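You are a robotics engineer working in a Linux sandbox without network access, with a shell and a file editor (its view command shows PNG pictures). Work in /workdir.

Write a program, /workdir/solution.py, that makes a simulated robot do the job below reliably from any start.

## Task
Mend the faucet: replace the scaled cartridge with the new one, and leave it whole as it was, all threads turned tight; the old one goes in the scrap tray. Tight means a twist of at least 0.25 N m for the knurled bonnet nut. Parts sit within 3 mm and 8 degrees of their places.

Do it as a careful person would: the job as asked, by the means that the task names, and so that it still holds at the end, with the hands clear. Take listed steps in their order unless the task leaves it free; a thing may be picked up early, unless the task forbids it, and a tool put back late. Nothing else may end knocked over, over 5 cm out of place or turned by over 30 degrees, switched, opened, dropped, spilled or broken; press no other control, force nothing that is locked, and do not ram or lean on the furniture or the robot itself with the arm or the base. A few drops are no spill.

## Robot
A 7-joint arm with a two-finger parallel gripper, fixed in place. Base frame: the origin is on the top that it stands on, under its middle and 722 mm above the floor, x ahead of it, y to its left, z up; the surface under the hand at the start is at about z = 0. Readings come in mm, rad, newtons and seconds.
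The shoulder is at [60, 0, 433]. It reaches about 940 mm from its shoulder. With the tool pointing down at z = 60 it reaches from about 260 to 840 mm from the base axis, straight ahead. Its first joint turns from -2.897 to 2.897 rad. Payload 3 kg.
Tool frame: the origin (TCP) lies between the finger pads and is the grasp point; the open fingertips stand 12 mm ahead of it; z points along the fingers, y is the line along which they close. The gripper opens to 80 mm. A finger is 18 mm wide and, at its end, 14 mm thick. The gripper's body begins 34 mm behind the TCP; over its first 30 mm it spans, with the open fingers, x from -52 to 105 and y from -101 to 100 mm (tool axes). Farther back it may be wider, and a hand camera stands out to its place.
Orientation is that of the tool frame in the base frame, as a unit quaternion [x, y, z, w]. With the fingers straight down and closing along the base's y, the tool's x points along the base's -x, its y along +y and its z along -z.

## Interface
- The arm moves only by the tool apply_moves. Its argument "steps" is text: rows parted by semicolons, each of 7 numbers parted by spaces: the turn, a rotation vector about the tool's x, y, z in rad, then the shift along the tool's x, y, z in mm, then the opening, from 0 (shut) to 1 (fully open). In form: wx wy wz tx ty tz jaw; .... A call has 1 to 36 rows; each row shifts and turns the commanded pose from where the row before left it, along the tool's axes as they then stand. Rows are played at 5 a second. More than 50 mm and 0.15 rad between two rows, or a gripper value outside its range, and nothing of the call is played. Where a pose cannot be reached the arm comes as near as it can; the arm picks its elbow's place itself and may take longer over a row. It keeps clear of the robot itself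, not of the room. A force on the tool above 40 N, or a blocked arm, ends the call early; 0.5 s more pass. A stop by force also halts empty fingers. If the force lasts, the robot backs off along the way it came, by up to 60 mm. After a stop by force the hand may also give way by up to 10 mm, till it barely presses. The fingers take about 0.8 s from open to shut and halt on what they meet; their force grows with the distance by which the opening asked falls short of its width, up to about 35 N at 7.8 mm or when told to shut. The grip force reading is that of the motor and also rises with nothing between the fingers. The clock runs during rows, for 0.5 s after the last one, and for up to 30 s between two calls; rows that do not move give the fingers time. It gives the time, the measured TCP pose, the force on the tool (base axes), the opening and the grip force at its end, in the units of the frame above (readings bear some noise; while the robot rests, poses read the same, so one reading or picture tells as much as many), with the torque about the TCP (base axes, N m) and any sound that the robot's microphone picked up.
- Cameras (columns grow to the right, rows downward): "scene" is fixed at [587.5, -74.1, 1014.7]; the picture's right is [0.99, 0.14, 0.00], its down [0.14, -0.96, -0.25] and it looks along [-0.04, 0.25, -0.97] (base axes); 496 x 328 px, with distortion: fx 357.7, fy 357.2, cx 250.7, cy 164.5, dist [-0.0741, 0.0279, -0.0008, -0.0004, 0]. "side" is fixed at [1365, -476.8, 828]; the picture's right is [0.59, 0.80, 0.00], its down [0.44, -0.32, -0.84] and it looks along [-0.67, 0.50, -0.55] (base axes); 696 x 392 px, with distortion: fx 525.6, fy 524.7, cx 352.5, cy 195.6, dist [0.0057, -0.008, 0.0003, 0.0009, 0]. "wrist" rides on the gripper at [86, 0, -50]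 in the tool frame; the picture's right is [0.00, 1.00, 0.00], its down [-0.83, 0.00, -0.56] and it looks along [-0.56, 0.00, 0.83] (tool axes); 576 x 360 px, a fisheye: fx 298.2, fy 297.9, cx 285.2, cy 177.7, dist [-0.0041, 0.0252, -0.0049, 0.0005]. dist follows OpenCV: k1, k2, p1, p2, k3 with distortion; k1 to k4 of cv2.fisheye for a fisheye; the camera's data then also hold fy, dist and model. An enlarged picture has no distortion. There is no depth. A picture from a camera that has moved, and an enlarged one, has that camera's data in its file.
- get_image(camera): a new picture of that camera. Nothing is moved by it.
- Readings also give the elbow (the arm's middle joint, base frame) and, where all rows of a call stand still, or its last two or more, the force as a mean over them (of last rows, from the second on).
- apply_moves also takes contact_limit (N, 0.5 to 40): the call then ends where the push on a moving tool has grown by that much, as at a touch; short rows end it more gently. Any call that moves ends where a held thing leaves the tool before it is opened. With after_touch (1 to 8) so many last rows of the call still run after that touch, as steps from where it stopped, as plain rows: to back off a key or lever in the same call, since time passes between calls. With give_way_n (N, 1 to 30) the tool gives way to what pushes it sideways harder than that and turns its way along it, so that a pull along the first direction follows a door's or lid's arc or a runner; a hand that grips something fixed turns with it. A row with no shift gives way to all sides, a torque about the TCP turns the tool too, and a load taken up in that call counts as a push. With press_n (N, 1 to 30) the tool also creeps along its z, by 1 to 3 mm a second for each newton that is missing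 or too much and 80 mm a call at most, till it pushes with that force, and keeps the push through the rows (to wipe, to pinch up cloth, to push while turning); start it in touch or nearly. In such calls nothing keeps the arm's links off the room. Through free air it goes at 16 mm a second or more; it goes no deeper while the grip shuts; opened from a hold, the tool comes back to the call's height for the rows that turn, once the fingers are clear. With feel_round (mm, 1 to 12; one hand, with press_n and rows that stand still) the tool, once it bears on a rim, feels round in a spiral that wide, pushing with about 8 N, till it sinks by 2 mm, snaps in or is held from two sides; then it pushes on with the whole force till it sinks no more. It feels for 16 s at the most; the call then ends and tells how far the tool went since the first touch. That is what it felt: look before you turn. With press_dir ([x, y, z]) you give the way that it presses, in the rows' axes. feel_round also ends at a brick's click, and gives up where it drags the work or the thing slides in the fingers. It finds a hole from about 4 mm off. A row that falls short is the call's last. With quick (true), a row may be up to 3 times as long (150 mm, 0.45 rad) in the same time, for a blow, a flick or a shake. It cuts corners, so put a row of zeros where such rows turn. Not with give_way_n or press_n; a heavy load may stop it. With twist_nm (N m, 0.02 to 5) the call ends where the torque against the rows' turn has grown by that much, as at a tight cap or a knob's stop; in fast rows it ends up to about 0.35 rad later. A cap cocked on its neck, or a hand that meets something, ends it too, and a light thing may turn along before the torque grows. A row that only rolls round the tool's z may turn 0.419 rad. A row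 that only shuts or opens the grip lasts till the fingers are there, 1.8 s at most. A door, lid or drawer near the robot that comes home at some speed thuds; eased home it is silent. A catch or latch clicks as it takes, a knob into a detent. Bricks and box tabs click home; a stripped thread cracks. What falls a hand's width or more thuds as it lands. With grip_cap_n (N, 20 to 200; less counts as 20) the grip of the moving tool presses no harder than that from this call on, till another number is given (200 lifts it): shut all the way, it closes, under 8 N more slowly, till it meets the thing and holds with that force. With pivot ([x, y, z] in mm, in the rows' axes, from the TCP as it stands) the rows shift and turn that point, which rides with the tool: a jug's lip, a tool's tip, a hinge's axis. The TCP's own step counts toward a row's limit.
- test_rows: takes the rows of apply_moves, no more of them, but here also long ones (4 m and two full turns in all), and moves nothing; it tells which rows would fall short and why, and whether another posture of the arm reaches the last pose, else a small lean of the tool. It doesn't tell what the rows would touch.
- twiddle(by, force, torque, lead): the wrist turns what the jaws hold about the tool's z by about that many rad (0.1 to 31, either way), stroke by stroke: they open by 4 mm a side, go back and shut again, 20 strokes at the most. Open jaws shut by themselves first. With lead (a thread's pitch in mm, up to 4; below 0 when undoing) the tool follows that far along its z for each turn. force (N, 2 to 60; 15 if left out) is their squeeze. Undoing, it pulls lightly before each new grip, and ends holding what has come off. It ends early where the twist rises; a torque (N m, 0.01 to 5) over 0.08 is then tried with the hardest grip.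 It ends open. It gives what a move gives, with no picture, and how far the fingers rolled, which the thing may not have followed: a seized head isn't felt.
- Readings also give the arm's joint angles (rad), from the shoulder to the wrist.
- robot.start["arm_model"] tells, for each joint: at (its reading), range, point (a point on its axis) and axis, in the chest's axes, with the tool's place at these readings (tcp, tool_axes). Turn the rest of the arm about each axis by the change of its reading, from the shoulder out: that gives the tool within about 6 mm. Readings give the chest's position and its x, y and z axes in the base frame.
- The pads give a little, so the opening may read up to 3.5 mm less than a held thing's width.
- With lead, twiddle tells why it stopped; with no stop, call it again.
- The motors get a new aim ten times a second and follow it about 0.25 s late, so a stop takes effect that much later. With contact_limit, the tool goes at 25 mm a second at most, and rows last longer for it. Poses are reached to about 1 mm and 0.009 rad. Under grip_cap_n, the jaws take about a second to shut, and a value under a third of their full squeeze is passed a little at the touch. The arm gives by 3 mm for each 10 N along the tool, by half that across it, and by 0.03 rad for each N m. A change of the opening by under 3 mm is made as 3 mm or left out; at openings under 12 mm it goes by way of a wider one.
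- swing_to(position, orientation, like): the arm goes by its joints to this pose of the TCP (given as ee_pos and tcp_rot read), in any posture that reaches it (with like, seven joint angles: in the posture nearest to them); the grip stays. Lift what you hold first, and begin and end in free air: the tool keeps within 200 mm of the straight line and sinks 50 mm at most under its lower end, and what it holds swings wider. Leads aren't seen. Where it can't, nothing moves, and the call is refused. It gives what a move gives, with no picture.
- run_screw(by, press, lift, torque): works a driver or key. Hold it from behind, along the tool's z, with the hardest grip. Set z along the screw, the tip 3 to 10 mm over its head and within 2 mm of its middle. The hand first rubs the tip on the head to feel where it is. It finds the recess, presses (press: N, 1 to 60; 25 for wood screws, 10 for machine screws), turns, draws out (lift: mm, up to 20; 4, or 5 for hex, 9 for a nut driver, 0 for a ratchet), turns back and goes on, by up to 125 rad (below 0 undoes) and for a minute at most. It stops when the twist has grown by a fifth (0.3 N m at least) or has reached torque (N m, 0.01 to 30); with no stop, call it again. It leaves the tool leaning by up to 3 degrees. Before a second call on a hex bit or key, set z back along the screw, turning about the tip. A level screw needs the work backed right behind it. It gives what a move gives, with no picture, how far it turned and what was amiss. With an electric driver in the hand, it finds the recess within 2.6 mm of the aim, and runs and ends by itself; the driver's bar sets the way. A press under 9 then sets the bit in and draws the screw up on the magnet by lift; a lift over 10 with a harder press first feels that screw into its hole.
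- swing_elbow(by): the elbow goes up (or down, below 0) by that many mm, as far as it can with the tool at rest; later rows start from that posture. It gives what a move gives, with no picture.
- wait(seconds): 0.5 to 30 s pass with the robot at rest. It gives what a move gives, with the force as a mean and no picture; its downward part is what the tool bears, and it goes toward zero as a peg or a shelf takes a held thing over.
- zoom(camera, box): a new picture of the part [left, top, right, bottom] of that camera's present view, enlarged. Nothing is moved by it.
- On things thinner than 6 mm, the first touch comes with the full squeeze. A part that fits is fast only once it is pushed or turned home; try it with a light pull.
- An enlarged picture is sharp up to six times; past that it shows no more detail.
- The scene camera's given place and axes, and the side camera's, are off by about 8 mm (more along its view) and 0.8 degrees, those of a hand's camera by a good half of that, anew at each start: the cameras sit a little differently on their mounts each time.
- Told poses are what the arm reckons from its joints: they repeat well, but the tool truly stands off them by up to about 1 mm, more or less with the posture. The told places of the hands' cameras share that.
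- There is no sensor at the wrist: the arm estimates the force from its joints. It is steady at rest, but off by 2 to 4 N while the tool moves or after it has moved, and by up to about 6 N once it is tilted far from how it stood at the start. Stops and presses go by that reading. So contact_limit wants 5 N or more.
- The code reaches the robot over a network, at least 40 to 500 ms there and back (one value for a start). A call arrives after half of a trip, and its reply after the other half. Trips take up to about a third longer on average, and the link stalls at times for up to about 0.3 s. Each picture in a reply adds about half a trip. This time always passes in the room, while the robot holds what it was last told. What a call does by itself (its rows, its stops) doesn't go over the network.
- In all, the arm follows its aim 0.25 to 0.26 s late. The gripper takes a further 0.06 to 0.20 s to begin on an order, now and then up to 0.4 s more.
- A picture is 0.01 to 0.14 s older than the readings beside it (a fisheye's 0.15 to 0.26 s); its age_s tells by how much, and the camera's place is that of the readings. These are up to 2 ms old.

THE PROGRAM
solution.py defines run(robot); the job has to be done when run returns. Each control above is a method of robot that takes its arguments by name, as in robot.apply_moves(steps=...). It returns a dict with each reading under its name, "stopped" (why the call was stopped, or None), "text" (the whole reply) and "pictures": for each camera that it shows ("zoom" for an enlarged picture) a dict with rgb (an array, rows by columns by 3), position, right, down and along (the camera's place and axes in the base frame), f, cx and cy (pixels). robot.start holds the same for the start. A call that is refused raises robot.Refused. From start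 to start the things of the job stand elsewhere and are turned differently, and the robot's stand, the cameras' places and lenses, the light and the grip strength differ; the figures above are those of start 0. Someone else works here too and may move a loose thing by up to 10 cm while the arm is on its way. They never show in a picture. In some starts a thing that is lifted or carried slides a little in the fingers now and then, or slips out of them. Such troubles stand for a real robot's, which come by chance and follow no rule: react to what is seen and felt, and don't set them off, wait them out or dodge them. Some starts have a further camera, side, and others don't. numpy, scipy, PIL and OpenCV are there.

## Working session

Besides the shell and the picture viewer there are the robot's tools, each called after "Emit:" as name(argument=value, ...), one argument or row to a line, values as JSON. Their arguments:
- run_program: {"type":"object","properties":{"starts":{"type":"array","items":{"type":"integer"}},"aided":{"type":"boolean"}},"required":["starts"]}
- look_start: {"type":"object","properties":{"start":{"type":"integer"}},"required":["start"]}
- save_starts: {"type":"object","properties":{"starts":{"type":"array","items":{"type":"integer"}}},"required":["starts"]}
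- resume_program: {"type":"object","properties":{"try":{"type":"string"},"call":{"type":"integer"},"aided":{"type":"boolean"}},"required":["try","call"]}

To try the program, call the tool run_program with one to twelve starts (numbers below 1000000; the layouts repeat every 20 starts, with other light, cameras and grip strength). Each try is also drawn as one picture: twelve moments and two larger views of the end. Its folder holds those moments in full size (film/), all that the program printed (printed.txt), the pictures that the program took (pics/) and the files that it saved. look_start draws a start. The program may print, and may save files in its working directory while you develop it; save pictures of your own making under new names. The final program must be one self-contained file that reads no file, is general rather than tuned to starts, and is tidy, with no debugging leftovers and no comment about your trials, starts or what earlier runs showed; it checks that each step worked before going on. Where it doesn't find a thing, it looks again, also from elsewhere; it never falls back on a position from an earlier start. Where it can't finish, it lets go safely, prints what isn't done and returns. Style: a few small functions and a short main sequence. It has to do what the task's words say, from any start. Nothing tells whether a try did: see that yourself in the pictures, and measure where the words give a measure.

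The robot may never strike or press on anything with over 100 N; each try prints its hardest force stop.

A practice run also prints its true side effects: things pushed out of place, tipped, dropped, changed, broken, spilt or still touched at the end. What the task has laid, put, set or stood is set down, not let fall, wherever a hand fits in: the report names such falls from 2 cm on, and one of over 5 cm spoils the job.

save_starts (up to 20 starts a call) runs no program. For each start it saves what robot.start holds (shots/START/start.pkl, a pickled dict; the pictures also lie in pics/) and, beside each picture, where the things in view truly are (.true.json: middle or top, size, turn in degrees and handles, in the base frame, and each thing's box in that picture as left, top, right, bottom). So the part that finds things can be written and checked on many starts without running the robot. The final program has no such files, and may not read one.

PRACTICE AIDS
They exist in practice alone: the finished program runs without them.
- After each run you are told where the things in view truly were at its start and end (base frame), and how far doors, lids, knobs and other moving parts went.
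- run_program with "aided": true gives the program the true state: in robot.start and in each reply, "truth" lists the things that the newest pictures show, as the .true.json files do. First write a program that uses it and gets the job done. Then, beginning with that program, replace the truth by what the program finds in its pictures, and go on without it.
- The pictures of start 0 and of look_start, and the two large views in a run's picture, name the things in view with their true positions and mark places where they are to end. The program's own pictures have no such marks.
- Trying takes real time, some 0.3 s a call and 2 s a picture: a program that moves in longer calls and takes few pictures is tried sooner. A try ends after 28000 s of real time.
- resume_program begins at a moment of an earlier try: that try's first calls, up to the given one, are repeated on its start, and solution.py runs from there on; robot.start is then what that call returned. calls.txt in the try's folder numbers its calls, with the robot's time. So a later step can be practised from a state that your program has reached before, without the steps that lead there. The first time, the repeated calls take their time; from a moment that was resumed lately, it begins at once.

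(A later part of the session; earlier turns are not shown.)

```bash
cd /workdir; cat dev/src/3_vision.py dev/src/4_arm.py
```

```text
# ---------------------------------------------------------------- pictures

def hues(rgb):
    log = np.log(cv2.GaussianBlur(rgb.astype(np.float32), (0, 0), 0.8) + 6)
    return log[..., :2] - log[..., 1:]


def bench_hue(rgb):
    """The hue of the wood in this camera's colours."""
    hue = hues(rgb).reshape(-1, 2)
    middle = np.array([0.16, 0.32])
    for width in (0.14, 0.08, 0.06):
        middle = np.median(np.vstack([hue[norm(hue - middle, axis=1) < width], middle]), axis=0)
    return middle


def sample(image, pixels):
    """The image at the nearest pixels."""
    u, v = (np.clip(pixels[..., k] + 0.5, 0, image.shape[1 - k] - 1).astype(int) for k in (0, 1))
    return image[v, u]


class Picture:
    """A camera picture with the means to project points of the base frame into it."""

    def __init__(self, data, bench, mount=np.eye(4)):
        self.data, self.told, self.screens = data, np.eye(4), []
        self.told[:3] = np.column_stack([data[key] for key in ("right", "down", "along", "position")])
        self.pose = self.told @ mount
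        self.tone = np.sqrt(data["rgb"].astype(np.float32) + 8)
        self.colours = norm((hues(data["rgb"]) - bench)[..., None, :] - HUES, axis=-1).argmin(-1)

    def project(self, points, camera=None):
        d, camera = self.data, self.pose if camera is None else camera
        local = (points - camera[:3, 3]) @ camera[:3, :3]
        flat = local[..., :2] / np.maximum(local[..., 2:], 1e-3)
        if "model" in d:
            r = np.hypot(flat[..., :1], flat[..., 1:]) + 1e-9
            if d["model"] == "fisheye":
                flat = flat * np.arctan(r) * np.polyval([*d["dist"][::-1], 1], np.arctan(r) ** 2) / r
            else:
                flat = flat * np.polyval([d["dist"][1], d["dist"][0], 1], np.minimum(r, 1.1) ** 2)
        return flat * (d["f"], d.get("fy", d["f"])) + (d["cx"], d["cy"])

    def shows(self, pixels, margin=3):
        return ((pixels >= margin) & (pixels < np.array(self.tone.shape[1::-1]) - margin)).all(-1)

    def scale(self, point):
        """Pixels for each millimetre at a point."""
        return self.data["f"] / norm(point - self.pose[:3, 3])

    def hidden(self, points, screens):
        hidden = ~self.shows(self.project(points))
        for shape, T in screens:
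            hidden[~hidden] = shape.hides(carry(inv(T), points[~hidden]), carry(inv(T), self.pose[:3, 3]))
        return hidden

    def outline(self, shape, T, screens=()):
        """A shape's outline: indices of its points in sight, their pixels, the normals there, the share in sight."""
        drawn = shape.outline(carry(inv(T), self.pose[:3, 3]))
        seen = drawn if screens is None else drawn[~self.hidden(carry(T, shape.points[drawn]), screens)]
        pixels = self.project(carry(T, shape.points[seen]))
        along = self.project(carry(T, shape.points[seen] + 0.1 * shape.tangents[seen])) - pixels
        normals = along[:, ::-1] * (1, -1) / (norm(along, axis=1, keepdims=True) + 1e-9)
        return seen, pixels, normals, len(seen) / max(len(drawn), 1)

    def coloured(self, shape, T, seen, shifts=0):
        """How well the shape's own colours show just inside its outline (0 to 1)."""
        seen = seen[shape.colours[seen] != ANY]
        right = sample(self.colours, self.project(carry(T, shape.inner[seen]) + shifts)) == shape.colours[seen]
        return np.minimum(1, 0.1 + (right.sum(-1) + 0.5) / (len(seen) + 1) / shape.tint)

    def nearest_edges(self, pixels, normals, reach):
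        """How far along each normal (px) there is an edge within `reach`, and how clear it is (0 to 1)."""
        step = max(reach / 8, 0.5)
        across, along = np.arange(-10, 11) * step, np.arange(-2, 3) * max(step, 1.2)
        spots = (pixels[:, None, None] + across[:, None, None] * normals[:, None, None]
                 + along[:, None] * (normals[:, ::-1] * (1, -1))[:, None, None])
        tone = cv2.remap(self.tone, spots.reshape(len(pixels), -1, 2).astype(np.float32), None, cv2.INTER_LINEAR,
                         borderMode=cv2.BORDER_REPLICATE).reshape(*spots.shape[:3], 3).mean(2)
        jump = norm(tone[:, 2:] - tone[:, :-2], axis=2) / min(step, 1.5)
        before, here, after = jump[:, :-2], jump[:, 1:-1], jump[:, 2:]
        clear = np.where((here >= before) & (here >= after), here ** 2 / (here ** 2 + 0.6 ** 2), 0)
        best = np.arange(len(pixels)), np.argmax(clear * np.exp(-(across[2:-2] / (8 * step)) ** 2), axis=1)
        shift = 0.5 * (after - before)[best] / np.maximum((2 * here - before - after)[best], 1e-6)
        return across[2:-2][best[1]] + step * np.clip(shift, -0.5, 0.5), clear[best]

    def edge_maps(self, zoom):
        """For eight directions of its normal, how clear an edge lies by each pixel of the picture shrunk by `zoom`."""
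        tone = cv2.GaussianBlur(cv2.resize(self.tone, None, fx=zoom, fy=zoom, interpolation=cv2.INTER_AREA), (0, 0), 0.6)
        slope = cv2.Sobel(tone, -1, 1, 0) / 4 + 1j * cv2.Sobel(tone, -1, 0, 1) / 4
        twice = (slope ** 2).sum(2)
        clear = np.abs(twice) / (np.abs(twice) + 1.0)
        maps = [clear * np.cos(np.angle(twice) / 2 - k * np.pi / 8) ** 12 for k in range(8)]
        return np.dstack([cv2.blur(cv2.dilate(m.astype(np.float32), np.ones((3, 3))), (2, 2)) for m in maps])


def fit(shape, start, views, spread, reach, fine):
    """The pose within about `spread` of `start` (in its own axes) that lays a shape on the edges in some views
    (picture, screens), and how well they bear it out (0 to 1)."""
    x, steps, prior = np.zeros(6), np.array([0.1] * 3 + [0.002] * 3), 1 / np.square(spread)
    fine = max(fine, 0.8 / max(picture.scale(start[:3, 3]) for picture, _ in views))
    for reach in [*np.geomspace(max(reach, 2 * fine), 1.3 * fine, 5), 1.3 * fine]:
        T, slopes, misses, clears, looks = nudged(start, x), [], [], [], []
        for picture, screens in views:
            seen, pixels, normals, share = picture.outline(shape, T, screens)
            if len(seen) < 15:
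                return start, 0.0
            scale = picture.scale(T[:3, 3])
            miss, clear = picture.nearest_edges(pixels, normals, reach * scale)
            moved = np.array([picture.project(carry(nudged(start, x + d), shape.points[seen])) for d in np.diag(steps)])
            slopes.append(((moved - pixels) * normals).sum(2).T / steps / scale)
            misses.append(miss / scale)
            clears.append(clear)
            looks.append(min(1, share / 0.5) * picture.coloured(shape, T, seen))
        J, miss, clear, change = np.concatenate(slopes), np.concatenate(misses), np.concatenate(clears), np.zeros(6)
        for _ in range(5):
            w = clear / (1 + ((miss - J @ change) / (0.35 * reach)) ** 2) ** 2 / (0.5 + reach / 2) ** 2
            change = np.linalg.solve((J.T * w) @ J + np.diag(prior), (J.T * w) @ miss - prior * x)
        x = x + change
    borne = [look * np.mean(clear * np.exp(-((miss - J @ change) / fine) ** 2))
             for look, clear, miss, J in zip(looks, clears, misses, slopes)]
    return nudged(start, x), (np.mean(borne) + min(borne)) / 2


def search(shape, attitudes, places, picture, step, screens=(), count=8):
    """The poses, from attitudes set on places, whose outlines the picture shows best."""
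    middles, found = places + shape.middle[2] * UP, []
    pixels, colour = picture.project(middles), shape.colours[shape.colours != ANY][0]
    size = int(shape.radius * np.median([picture.scale(m) for m in middles[::50]]) / 2) + 1
    likely = sample(cv2.blur(np.float32(picture.colours == colour), (size, size)), pixels) > 0.3 * shape.tint
    places = places[likely & ~picture.hidden(middles, screens)]
    tiles = np.unique((places - middles.min(0) * (1, 1, 0)) // 300, axis=0, return_inverse=True)[1].ravel()
    for tile in (places[tiles == k] for k in np.unique(tiles)):
        centre = tile.mean(0)
        zoom = min(1, 2 / step / picture.scale(centre))
        maps, shifts = picture.edge_maps(zoom), (tile - centre)[:, None]
        for T in (pose(centre) @ attitude for attitude in attitudes):
            seen, _, normals, _ = picture.outline(shape, T, None)
            few = slice(None, None, len(seen) // 60 + 1)
            looks = picture.coloured(shape, T, seen[::len(seen) // 25 + 1], shifts)
            near = np.flatnonzero(looks > 0.7 * looks.max())
            pixels = picture.project(carry(T, shape.points[seen[few]]) + shifts[near])
            ways = np.round(np.arctan2(normals[few, 1], normals[few, 0]) * 8 / np.pi).astype(int) % 8
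            u, v = (np.clip((pixels[..., k] + 0.5) * zoom, 0, maps.shape[1 - k] - 1).astype(int) for k in (0, 1))
            score = (maps[v, u, ways] * picture.shows(pixels)).mean(1) * looks[near]
            found.append((score.max(), pose(shifts[near[score.argmax()], 0]) @ T))
    best = []
    for _, T in sorted(found, key=lambda entry: -entry[0]):
        if len(best) < count and all(norm(carry(T, shape.cloud) - carry(B, shape.cloud), axis=1).max() > 4 * step for B in best):
            best.append(T)
    return best


# ---------------------------------------------------------------- the arm

STILL = [0.0] * 6
WRIST = (0, 0, -207)                        # in the tool's axes
STEEP = -0.85                               # a tool whose z points down less than this counts as leaning far


def between(start, goal, step, roll=None):
    """Poses along the straight line, no more than a row apart; `roll` is the turn about the vertical."""
    roll = wrap(heading_of(goal) - heading_of(start)) if roll is None else roll
    rest, shift = rotvec(inv(pose(yaw=roll) @ start) @ goal), (goal - start)[:3, 3]
    count = int(np.ceil(max(norm(shift) / step, (abs(roll) + norm(rest)) / 0.14) - 1e-6))
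    return [pose(start[:3, 3] + s * shift, s * roll, rotvec(start)) @ pose(turn=s * rest)
            for s in np.linspace(0, 1, count + 1)]


class Arm:
    """Moves the tool to absolute poses and keeps the newest readings."""

    def __init__(self, robot):
        self.robot, self.opening, self.sounds = robot, 80.0, ""
        self.model = {key: np.array(value, float) for key, value in robot.start["arm_model"].items()}
        self.chest = np.array(robot.start["chest position"])
        self.shoulder = self.chest + self.model["point"][0]
        self.read(robot.start)
        self.aim = self.tool

    def read(self, reply):
        self.reply, self.joints = reply, np.array(reply["joint angles"])
        self.sounds += "".join(line for line in reply["text"].splitlines() if line.startswith("heard"))
        self.tool = pose(reply["ee_pos"], turn=Rotation.from_quat(reply["tcp_rot"]).as_rotvec())

    def azimuth(self, T):
        return np.arctan2(*(T[:2, 3] - self.shoulder[:2])[::-1])

    def winding(self, T):
        """About how far the last joint is from the middle of its range at a tool pose."""
        return wrap(self.azimuth(T) + np.pi - heading_of(T) - self.model["range"][6].mean())

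    def solve(self, T, margin=0.12):
        """Elbow-up joint angles for a tool pose, or None if it is out of comfortable reach."""
        m, (low, high) = self.model, self.model["range"].T
        q = np.array([self.azimuth(T), 0.5, 0, 2.0, 0, 0.6, m["range"][6].mean() + self.winding(T)])
        ease = np.array([1, 1, 0.4, 1, 1, 1, 1])
        for _ in range(20):
            turns = Rotation.from_rotvec(m["axis"] * (q - m["at"])[:, None]).as_matrix()
            R, t, axes, points = np.eye(3), self.chest, [], []
            for turn, axis, point in zip(turns, m["axis"], m["point"]):
                axes.append(R @ axis)
                points.append(R @ point + t)
                R, t = R @ turn, t + R @ (point - turn @ point)
            tcp = R @ m["tcp"] + t
            error = np.r_[(T[:3, 3] - tcp) / 300, rotvec(T[:3, :3] @ m["tool_axes"] @ R.T)]
            if np.abs(error).max() < 0.003:
                awkward = T[2, 2] > STEEP and (q[5] < 0.35 or abs(q[4]) > 1.5 or abs(self.winding(T)) > 2.5)
                return None if awkward or abs(q[2]) > 0.9 else q
            J = np.c_[np.cross(axes, tcp - points) / 300, axes].T * ease
            step = ease * (J.T @ np.linalg.solve(J @ J.T + 0.002 * np.eye(6), error))
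            q = np.clip(q + step / max(1, np.abs(step).max() / 0.5), low + margin, high - margin)
        return None

    def forearm(self, T):
        """Points in the wrist and the forearm at a tool pose, as low as they may lie."""
        wrist = carry(T, WRIST)
        inward = np.cross(T[:3, 2], np.cross(self.shoulder - wrist, T[:3, 2]))
        wrist = wrist + 88 * inward / norm(inward)
        return np.linspace(wrist, self.shoulder + 150 * UP, 9)[:4]

    def way(self, goal, step):
        """Poses from the aim to a goal: upright in between, round the shoulder, and rolling as the last joint allows."""
        roll, q = wrap(heading_of(goal) - heading_of(self.aim)), self.solve(goal)
        if q is not None:
            needed = wrap(self.azimuth(goal) - self.azimuth(self.aim)) - (q[6] - self.joints[6])
            roll = needed + wrap(roll - needed)
        start, end = (hand_pose(T[:3, 3], heading_of(T)) if T[2, 2] > STEEP else T for T in (self.aim, goal))
        way = between(self.aim, start, step)[:-1] + between(start, end, step, roll) + between(end, goal, step)[1:]
        outs = [(carry(T, WRIST) - self.shoulder) * (1, 1, 0) for T in way]
        least = min(norm(outs[0]), norm(outs[-1]), 400)
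        return [pose(out * max(0, least / norm(out) - 1)) @ T for out, T in zip(outs, way)]

    def follow(self, way, still=0, **options):
        """Plays the rows that lead along a way; returns why they were stopped, if they were."""
        rows = [[*rotvec(d), *d[:3, 3]] for d in (inv(a) @ b for a, b in zip(way, way[1:]))] + [STILL] * still
        self.aim = way[-1]
        for first in range(0, len(rows), 36):
            steps = ";".join(" ".join(f"{v:.5f}" for v in (*row, self.opening / 80)) for row in rows[first:first + 36])
            self.read(self.robot.apply_moves(steps=steps, **options))
            if self.reply["stopped"] or "out of reach" in self.reply["text"]:
                self.aim = self.tool
                return self.reply["stopped"] or "out of reach"
        return None

    def swing(self, goal):
        """Goes to a pose by the joints, into an untwisted posture; returns whether it did."""
        posture = self.solve(goal)
        try:
            self.read(self.robot.swing_to(position=goal[:3, 3].tolist(), like=list(self.joints if posture is None else posture),
                                          orientation=Rotation.from_matrix(goal[:3, :3]).as_quat().tolist()))
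        except self.robot.Refused:
            return False
        self.aim = self.tool if self.reply["stopped"] else goal
        return not self.reply["stopped"]

    def raise_elbow(self):
        """Swings the elbow back up once it has strayed to one side."""
        out, elbow = carry(self.tool, WRIST) - self.shoulder, self.reply["elbow"] - self.shoulder
        if abs(np.cross(out, elbow)[2]) > 70 * norm(out[:2]):
            self.read(self.robot.swing_elbow(by=200))

    def settle(self):
        """Takes out what the servo left of the way to the aim."""
        for _ in range(2):
            error = inv(self.tool) @ self.aim
            if norm(error[:3, 3]) > 0.4 or norm(rotvec(error)) > 0.006:
                self.follow(between(self.tool, self.aim, 35), still=1)

    def grip(self, opening):
        self.opening = opening
        self.follow([self.aim], still=2)
        return self.reply["width"]
```

```bash
cd /workdir; cat dev/src/5_shop.py
```

```text
# ---------------------------------------------------------------- the bench and the things on it

MARGIN = 15                                 # kept from everything on the way
ALOFT = 345                                 # above this the hand may swing freely
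HOVER = 40                                  # above a grip, where the hand takes its last look
SIGHT = np.array([-0.44, 0.0, 0.9])         # the camera's best line of sight, past the fingers (tool axes)
SURE = 0.4                                  # a fit that is borne out this well is believed
UPRIGHT, UPSIDE_DOWN, ON_SIDE = (0, 0, 0), (0, np.pi, 0), (0, np.pi / 2, 0)


def grounded(shape, T, place):
    """A shape turned as by T, its middle over a place and its lowest point on it."""
    return pose(place - carry(T, shape.middle) * (1, 1, 0) - carry(T, shape.corners)[:, 2].min() * UP) @ T


class Thing:
    """A shape, how it may rest and be gripped (height on its axis, width), and where it was last seen."""

    def __init__(self, name, shape, step, rests=(UPRIGHT,), grips=(), slack=0.0, fine=0.6, sure=SURE):
        self.name, self.shape, self.step, self.grips = name, shape, step, grips
        self.slack, self.fine, self.sure = slack, fine, sure
        yaws = np.linspace(0, 2 * np.pi, int(2.5 * shape.radius / step) + 6, endpoint=False)
        self.attitudes = [grounded(shape, pose(yaw=yaw, turn=rest), np.zeros(3)) for rest in rests for yaw in yaws]
        self.pose, self.known = np.eye(4), False

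    def at(self, T):
        self.pose, self.known = T, True

    def middle(self):
        return carry(self.pose, self.shape.middle)


class Shop:
    """Knows what stands where, looks for things, and moves the hand between them."""

    def __init__(self, robot):
        self.robot, self.arm = robot, Arm(robot)
        self.bench = {camera: bench_hue(data["rgb"]) for camera, data in robot.start["pictures"].items()}
        self.wrist = Picture(robot.start["pictures"]["wrist"], self.bench["wrist"])
        self.lens, self.mount = inv(self.arm.tool) @ self.wrist.told, np.eye(4)
        self.faucet, self.stand = Thing("faucet", FAUCET, 9), Thing("robot's stand", STAND, 99, slack=10)
        self.leaflet = Thing("leaflet", LEAFLET, 15, slack=12, fine=3)
        self.carton = Thing("carton", CARTON, 6, slack=8, fine=2)
        self.tray = Thing("scrap tray", TRAY, 6, slack=2, fine=1.5, sure=0.68)
        self.lever = Thing("lever", LEVER, 3.5, (UPRIGHT, UPSIDE_DOWN, ON_SIDE, (0, -np.pi / 2, 0)), [(9, 44)])
        self.nut = Thing("bonnet nut", NUT, 3, (UPRIGHT, UPSIDE_DOWN, ON_SIDE), [(9.5, 52)])
        self.old, self.new = (Thing(name, cartridge(colour), 3, (UPRIGHT, ON_SIDE), [(40, 23.5), (18, 34.5)])
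                              for name, colour in (("scaled cartridge", BROWN), ("new cartridge", BLUE)))
        self.things = [self.stand, self.leaflet, self.carton, self.tray, self.faucet, self.lever, self.nut, self.old, self.new]
        self.stand.at(np.eye(4))
        self.overviews, self.held, self.hold, self.width = [], None, np.eye(4), 0.0

    def others(self, *but):
        return [thing for thing in self.things if thing.known and thing not in (*but, self.held)]

    # moving

    def room(self, T, opening, *but, loaded=False):
        """The least gap between the hand at T (and what it holds) and the bench or the known things."""
        bodies = [(HAND, T), (fingers(opening), T)] + [(self.held.shape, T @ inv(self.hold)) for _ in range(loaded)]
        gaps = [carry(at, shape.corners)[:, 2].min() for shape, at in bodies]
        for thing in self.others(*but) if min(gaps) > 0 else ():
            gaps.append(thing.shape.gap(carry(inv(thing.pose), self.arm.forearm(T))).min() - 70)
            gaps += [clearance(*body, thing.shape, thing.pose) - thing.slack for body in bodies]
        return min(gaps)

    def follow(self, way, **options):
        """Follows a way and checks the grip after it; returns why it was stopped, if it was."""
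        stopped = self.arm.follow(way, **options)
        if self.held and (abs(self.arm.reply["width"] - self.width) > 4 or "left the tool" in (stopped or "")):
            raise Mishap(f"the {self.held.name} slipped in the fingers")
        return stopped

    def move(self, goal, step=20, **options):
        return self.follow(between(self.arm.aim, goal, step), **options)

    def travel(self, goal):
        """Goes to a pose by the lowest way that keeps clear."""
        if not self.held and min(self.arm.aim[2, 3], goal[2, 3]) > ALOFT and self.arm.swing(goal):
            return
        way, loaded = self.arm.way(goal, 25), bool(self.held)
        opening = self.width if loaded else self.arm.opening
        needed = np.array([next((z for z in np.arange(T[2, 3], 450, 8)
                                 if self.room(raised(T, z - T[2, 3]), opening, loaded=loaded) > MARGIN), T[2, 3]) for T in way])
        lifted = np.where(needed > [T[2, 3] for T in way], needed, 0)
        needed = np.max([needed, np.r_[0, lifted[:-1]], np.r_[lifted[1:], 0]], axis=0)
        heights = np.minimum(np.maximum.accumulate(needed), np.maximum.accumulate(needed[::-1])[::-1])
        stops = [way[0]] + [raised(T, z - T[2, 3]) for T, z in zip(way, heights)] + [goal]
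        steps = [T for a, b in zip(stops, stops[1:]) if not np.allclose(a, b) for T in between(a, b, 30)[1:]]
        stopped = self.follow([way[0]] + steps, still=1)
        if stopped == "out of reach":
            self.move(raised(self.arm.aim, max(0, ALOFT - self.arm.aim[2, 3])))
            stopped = not self.arm.swing(raised(goal, max(0, ALOFT - goal[2, 3]))) or self.move(goal, still=1)
        if stopped or norm((self.arm.tool - goal)[:3, 3]) > 6:
            self.arm.aim = self.arm.tool
            raise Mishap("the arm was stopped on its way")
        self.arm.raise_elbow()

    # looking

    def snap(self, point=None, size=0):
        """A picture from the hand: its whole view, or what lies within `size` of a point, enlarged."""
        if point is None:
            data = self.robot.get_image(camera="wrist")["pictures"]["wrist"]
        else:
            camera, extent = self.arm.tool @ self.lens @ self.mount, np.array(self.wrist.tone.shape[1::-1])
            half = np.clip(self.wrist.data["f"] * size / norm(point - camera[:3, 3]), extent[0] / 12, extent[1] / 2)
            middle = np.clip(self.wrist.project(point, camera), half, extent - half)
            window = np.r_[middle - half, middle + half].astype(int).tolist()
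            data = self.robot.zoom(camera="wrist", box=window)["pictures"]["zoom"]
        picture = Picture(data, self.bench["wrist"], self.mount)
        picture.screens = [(fingers(round(self.arm.reply["width"])), self.arm.tool)]
        if self.held:
            picture.screens.append((self.held.shape, self.arm.tool @ inv(self.hold)))
        return picture

    def look(self, point, distance, windings=(), size=None, lean=0.0, at=None):
        """Takes a picture of a point from a distance, with the last joint near one of `windings` or left as it is."""
        self.arm.opening, windings, views = 80.0, windings or [self.arm.winding(self.arm.aim)], []
        for heading, tip, back in product(TWELFTHS, (0, -0.2, 0.2, -0.45, 0.45), (0, 40, 90, 160)):
            T = hand_pose(np.zeros(3), heading, lean + tip)
            T[:3, 3] = point - T[:3, :3] @ (self.lens[:3, 3] + (distance + back) * SIGHT)
            winding = self.arm.winding(T)
            views.append((np.abs(np.subtract(windings, winding)).min() + 0.02 * winding ** 4 + 2 * abs(tip) + back / 80, T))
        for _, T in sorted(views, key=lambda view: view[0]):
            eye = carry(T, self.lens[:3, 3])
            blocked = any(thing.shape.hides(carry(inv(thing.pose), [point]), carry(inv(thing.pose), eye))[0]
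                          and thing.shape.gap(carry(inv(thing.pose), point)) > 3 for thing in self.others(at))
            if not blocked and self.arm.solve(T, 0.22) is not None and self.room(T, 80) > MARGIN:
                with suppress(Mishap):
                    self.travel(T)
                return self.snap(point if size else None, size)
        return None

    def screens(self, thing, picture):
        """What may hide a thing in a picture."""
        return [(other.shape, other.pose) for other in self.others(thing)] + [s for s in picture.screens if s[0] is not thing.shape]

    def refine(self, thing, starts, pictures, spread=(8, 8, 8, 0.2, 0.2, 0.3), reach=None):
        """The best fit of a thing from several starts, in those pictures that have it in sight."""
        fits = [(thing.pose, 0.0)]
        for start in starts:
            views = [(picture, self.screens(thing, picture)) for picture in pictures]
            views = [(picture, screens) for picture, screens in views if picture.outline(thing.shape, start, screens)[3] > 0.25]
            if views:
                T, quality = fit(thing.shape, start, views, spread, reach or 1.5 * thing.step, thing.fine)
                fits.append((T, quality * (1 if len(views) >= min(2, len(pictures)) else 0.8)))
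        return max(fits, key=lambda entry: entry[1])

    def spot(self, thing, pictures, centre, radius):
        """Searches pictures for a thing that rests within a radius of a centre: on the bench, the plate or the spout."""
        places, spread = grid(centre, radius, thing.step), (15, 15, 3, 0.01, 0.01, 0.15)
        if thing.grips and self.faucet.known:
            local, spread = carry(inv(self.faucet.pose), places), (8, 8, 8, 0.2, 0.2, 0.3)
            plate, body, spout = (solid.gap(local + height * UP) for solid, height in zip(LEDGES, (5, 50, 50)))
            places = np.r_[places[plate > -10], places[(plate < 0) & (body > 12)] + 13 * UP, places[(spout < 0) & (body > 9)] + 60 * UP]
        starts = [T for picture in pictures
                  for T in search(thing.shape, thing.attitudes, places, picture, thing.step, self.screens(thing, picture))]
        return self.refine(thing, starts, pictures, spread)

    def inspect(self, thing):
        """Finds a thing near where it should be, in close pictures from two sides; returns them if it is there."""
        size, starts = thing.shape.radius + 25, [thing.pose]
        pictures = list(filter(None, [self.look(thing.middle(), 140 + 1.5 * size, (), size, at=thing)]))
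        if thing.grips and not thing.known and norm((thing.pose - self.faucet.pose)[:2, 3]) < 80:
            starts += [pose(carry(self.faucet.pose, z * UP), yaw_of(thing.pose)) for z in np.arange(CARTRIDGE_SEAT, 135, 5)]
        thing.known = False
        T, quality = self.refine(thing, starts, pictures)
        if quality < 0.65:
            T, quality = max((T, quality), self.spot(thing, pictures, thing.middle(), size), key=lambda entry: entry[1])
        if quality < 0.7 * SURE:
            return None
        thing.at(T)
        winding, ray = self.arm.winding(self.arm.aim), (T - pictures[0].pose)[:3, 3]
        pictures += filter(None, [self.look(thing.middle(), 140 + 1.5 * size, [winding - 1.6, winding + 1.6], size, at=thing)])
        T, _ = self.refine(thing, [pose(depth * ray / norm(ray)) @ T for depth in (0, -7, 7, -15, 15)], pictures)
        T, quality = self.refine(thing, [T], pictures, reach=3)
        if thing in (self.old, self.new):
            spun, borne = self.refine(thing, [T @ pose(yaw=spin) for spin in TWELFTHS[1:]], pictures, reach=3)
            T, quality = (spun, borne) if borne > quality + 0.02 else (T, quality)
        if tilt_of(T) < 0.15:
            level, borne = self.refine(thing, [pose(T[:3, 3], yaw_of(T))], pictures, (3, 3, 3, 0.002, 0.002, 0.1), 3)
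            T = level if borne > 0.9 * quality else T
        thing.pose, thing.known = T, quality > thing.sure
        return pictures if thing.known else None

    def locate(self, thing):
        """Finds a thing anew, near where it was or by searching the bench around; returns close pictures of it."""
        last = thing.pose
        if pictures := self.inspect(thing):
            return pictures
        for place in sorted(grid(last[:3, 3], 400, 200), key=lambda place: norm(place - last[:3, 3]))[:9]:
            views = list(filter(None, (self.look(place, 450, [winding], 200) for winding in (2.1, 0, -2.1))))
            thing.pose, quality = self.spot(thing, views, place, 200)
            if quality > 0.7 * SURE and (pictures := self.inspect(thing)):
                return pictures
        thing.pose = last
        raise Mishap(f"the {thing.name} is nowhere to be seen")

    def confirm(self, thing):
        """Checks from where the hand is that a thing still stands as it was found."""
        picture = self.snap(thing.middle(), thing.shape.radius + 15)
        T, quality = self.refine(thing, [thing.pose], [picture], (1, 1, 0.3, 0.005, 0.005, 0.02), 5)
        thing.pose, thing.known = T, quality > thing.sure - 0.12
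        if not thing.known:
            raise Mishap(f"the {thing.name} has been moved")

    # gripping

    def effort(self, T):
        return 0.5 * np.arccos(-T[2, 2].clip(-1, 1)) ** 2 + 0.02 * self.arm.winding(T) ** 4

    def access(self, T, opening, *but):
        """The least gap while the hand goes in to T along its fingers and comes straight up; below 0 where it cannot."""
        gap, hover = self.room(T, opening, *but), T @ pose(-HOVER * UP)
        if gap < 1 or any(self.arm.solve(P) is None for P in (T, hover, raised(hover, HOVER))):
            return -1
        return min(gap, *(self.room(P, opening, *but) for P in (T @ pose(-HOVER / 2 * UP), hover, raised(T, HOVER / 2), raised(T, HOVER))))

    def holds(self, part):
        """The ways to grip a part where it lies, easiest first: (effort, the hand in the part's frame, width, opening)."""
        level = np.arctan2(part.pose[2, 1], part.pose[2, 0]) if 0.5 < tilt_of(part.pose) < 2.6 else 0
        ways = [(hand_pose(height * UP, level + spin, pitch), width, rank)
                for rank, (height, width) in enumerate(part.grips) for spin in TWELFTHS for pitch in np.radians(np.arange(-170, 181, 10))]
        ways = [(self.effort(part.pose @ G) + abs((part.pose @ G)[2, 1]) + 0.1 * rank + 0.15 * (1 + G[1, 0]), G, width)
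                for G, width, rank in ways if (part.pose @ G)[2, 2] < -0.45 and abs((part.pose @ G)[2, 1]) < 0.4]
        for effort, G, width in sorted(ways, key=lambda way: way[0]):
            for back, spare in product((6, 3, 9, 0) if G[2, 2] < -0.85 else (0, 3, 6, 9), (16, 7)):
                hold, opening = G @ pose(-back * UP), int(width + spare)
                if min(clearance(shape, hold, part.shape, np.eye(4)) for shape in (HAND, fingers(int(width) + 4))) > 0.7:
                    gap = self.access(part.pose @ hold, opening, part)
                    if gap > 1:
                        yield effort + 0.2 * (spare < 10) + 0.02 * max(0, 12 - gap), hold, width, opening
                        break

    def plan(self, part, hold, goals):
        """The easiest of the goals that the hand can bring a part to with a hold: (effort, pose) or None."""
        ways = sorted(((effort + self.effort(T @ hold), T) for effort, T in goals(hold)), key=lambda way: way[0])
        width = round(max(w for _, w in part.grips)) + 8
        return next(((effort, T) for effort, T in ways if self.access(T @ hold, width, part) > 1), None)

    def choose(self, part, goals):
        """The easiest way to grip a part and bring it to one of the goals: (goal, hold, width, opening) or None."""
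        least, best = np.inf, None
        for effort, hold, width, opening in self.holds(part):
            if effort > least + 0.3:
                break
            way = self.plan(part, hold, goals)
            if way and effort + way[0] < least:
                least, best = effort + way[0], (way[1], hold, width, opening)
        return best

    def take(self, part, hold, width, opening):
        """Grips a part by a hold, after a last look at it."""
        self.arm.opening = opening
        self.travel(part.pose @ hold @ pose(-HOVER * UP))
        self.arm.settle()
        self.confirm(part)
        grip = part.pose @ hold
        self.move(grip @ pose((4 - HOVER) * UP), still=1)
        if self.move(grip, 5, contact_limit=8) and norm((self.arm.tool - grip)[:3, 3]) > 5:
            self.move(grip @ pose(-HOVER * UP), 10)
            raise Mishap(f"the hand met something on its way to the {part.name}")
        self.width = self.arm.grip(0)
        if abs(self.width - width) > 3.5:
            self.arm.grip(opening)
            self.move(grip @ pose(-HOVER * UP), 10)
            raise Mishap(f"the grip on the {part.name} failed")
        self.held, self.hold = part, inv(part.pose) @ self.arm.tool

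    def resting(self, part, spots):
        """Goals that set a part on one of the spots (effort, place), as upright as the hand allows.
        On its side, the lever lies still only with its handle level."""
        def goals(hold):
            pitch = np.arctan2(hold[2, 0], -hold[2, 2])
            leans = np.sign(pitch) * np.arange(min(abs(pitch), 1.2), -0.01, -0.1)
            for (effort, place), heading, lean in product(spots, TWELFTHS, leans):
                T = grounded(part.shape, hand_pose(np.zeros(3), heading, lean) @ inv(hold), place)
                yield effort + 3 * tilt_of(T) + 4 * abs(T[2, 1]) * (part is self.lever and tilt_of(T) > 0.6), T
        return goals

    def parking(self, part):
        """Goals on the nearest stretches of bare bench that do not lie beyond the spout."""
        spots = []
        for place in grid(self.faucet.pose[:3, 3], 360, 30):
            gap = min(thing.shape.gap(carry(inv(thing.pose), place + 10 * UP)) - 3 * thing.slack for thing in self.others(part))
            if gap > part.shape.radius + 25:
                around = grid(place, 90, 15)
                bare = np.any([(sample(p.colours, p.project(around)) == WOOD) & p.shows(p.project(around)) for p in self.overviews], 0)
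                stretch = abs(norm((place - self.arm.shoulder)[:2]) - 480)
                x, y, _ = carry(inv(self.faucet.pose), place)
                spots.append((norm((place - part.middle())[:2]) / 200 + (stretch / 180) ** 2 + 8 * (1 - bare.mean()) + (abs(x) < -y), place))
        spots = sorted(spots, key=lambda spot: spot[0])[:4]
        return self.resting(part, [(effort - spots[0][0], place) for effort, place in spots])

    def lift(self):
        """Draws the held part straight up, clear of what it sat on."""
        goal = raised(self.arm.aim, 24)
        for _ in range(3):
            if not self.move(goal, 1.5, still=1) and self.arm.tool[2, 3] > goal[2, 3] - 3:
                return
        raise Mishap(f"the {self.held.name} does not come free")

    def let_go(self):
        part, self.held = self.held, None
        part.at(self.arm.tool @ inv(self.hold))
        self.arm.grip(min(80, round(self.width) + 14))
        self.move(raised(self.arm.aim, HOVER), 10)

    def set_down(self, goal, depth=10):
        """Carries the held part to a goal and lowers it till it stands."""
        self.travel(raised(goal @ self.hold, MARGIN + 5))
        if not self.move(raised(goal @ self.hold, -depth), 1.6, contact_limit=6):
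            raise Mishap(f"the {self.held.name} met nothing to stand on")
        self.let_go()

    def empty_hand(self):
        """After a mishap: sets down what the fingers still hold, or notes where they lost it."""
        part = self.held
        if part:
            self.width, part.pose = self.arm.grip(0), self.arm.tool @ inv(self.hold)
            way = None
            if self.width > 4:
                self.hold = inv(raised(part.pose, -20)) @ self.arm.tool
                way = self.plan(part, self.hold, self.parking(part))
            if way:
                self.set_down(way[1], 35)
            else:
                self.held, part.known = None, False
                self.arm.grip(round(self.width) + 14)
                self.move(raised(self.arm.aim, 2 * HOVER))
```

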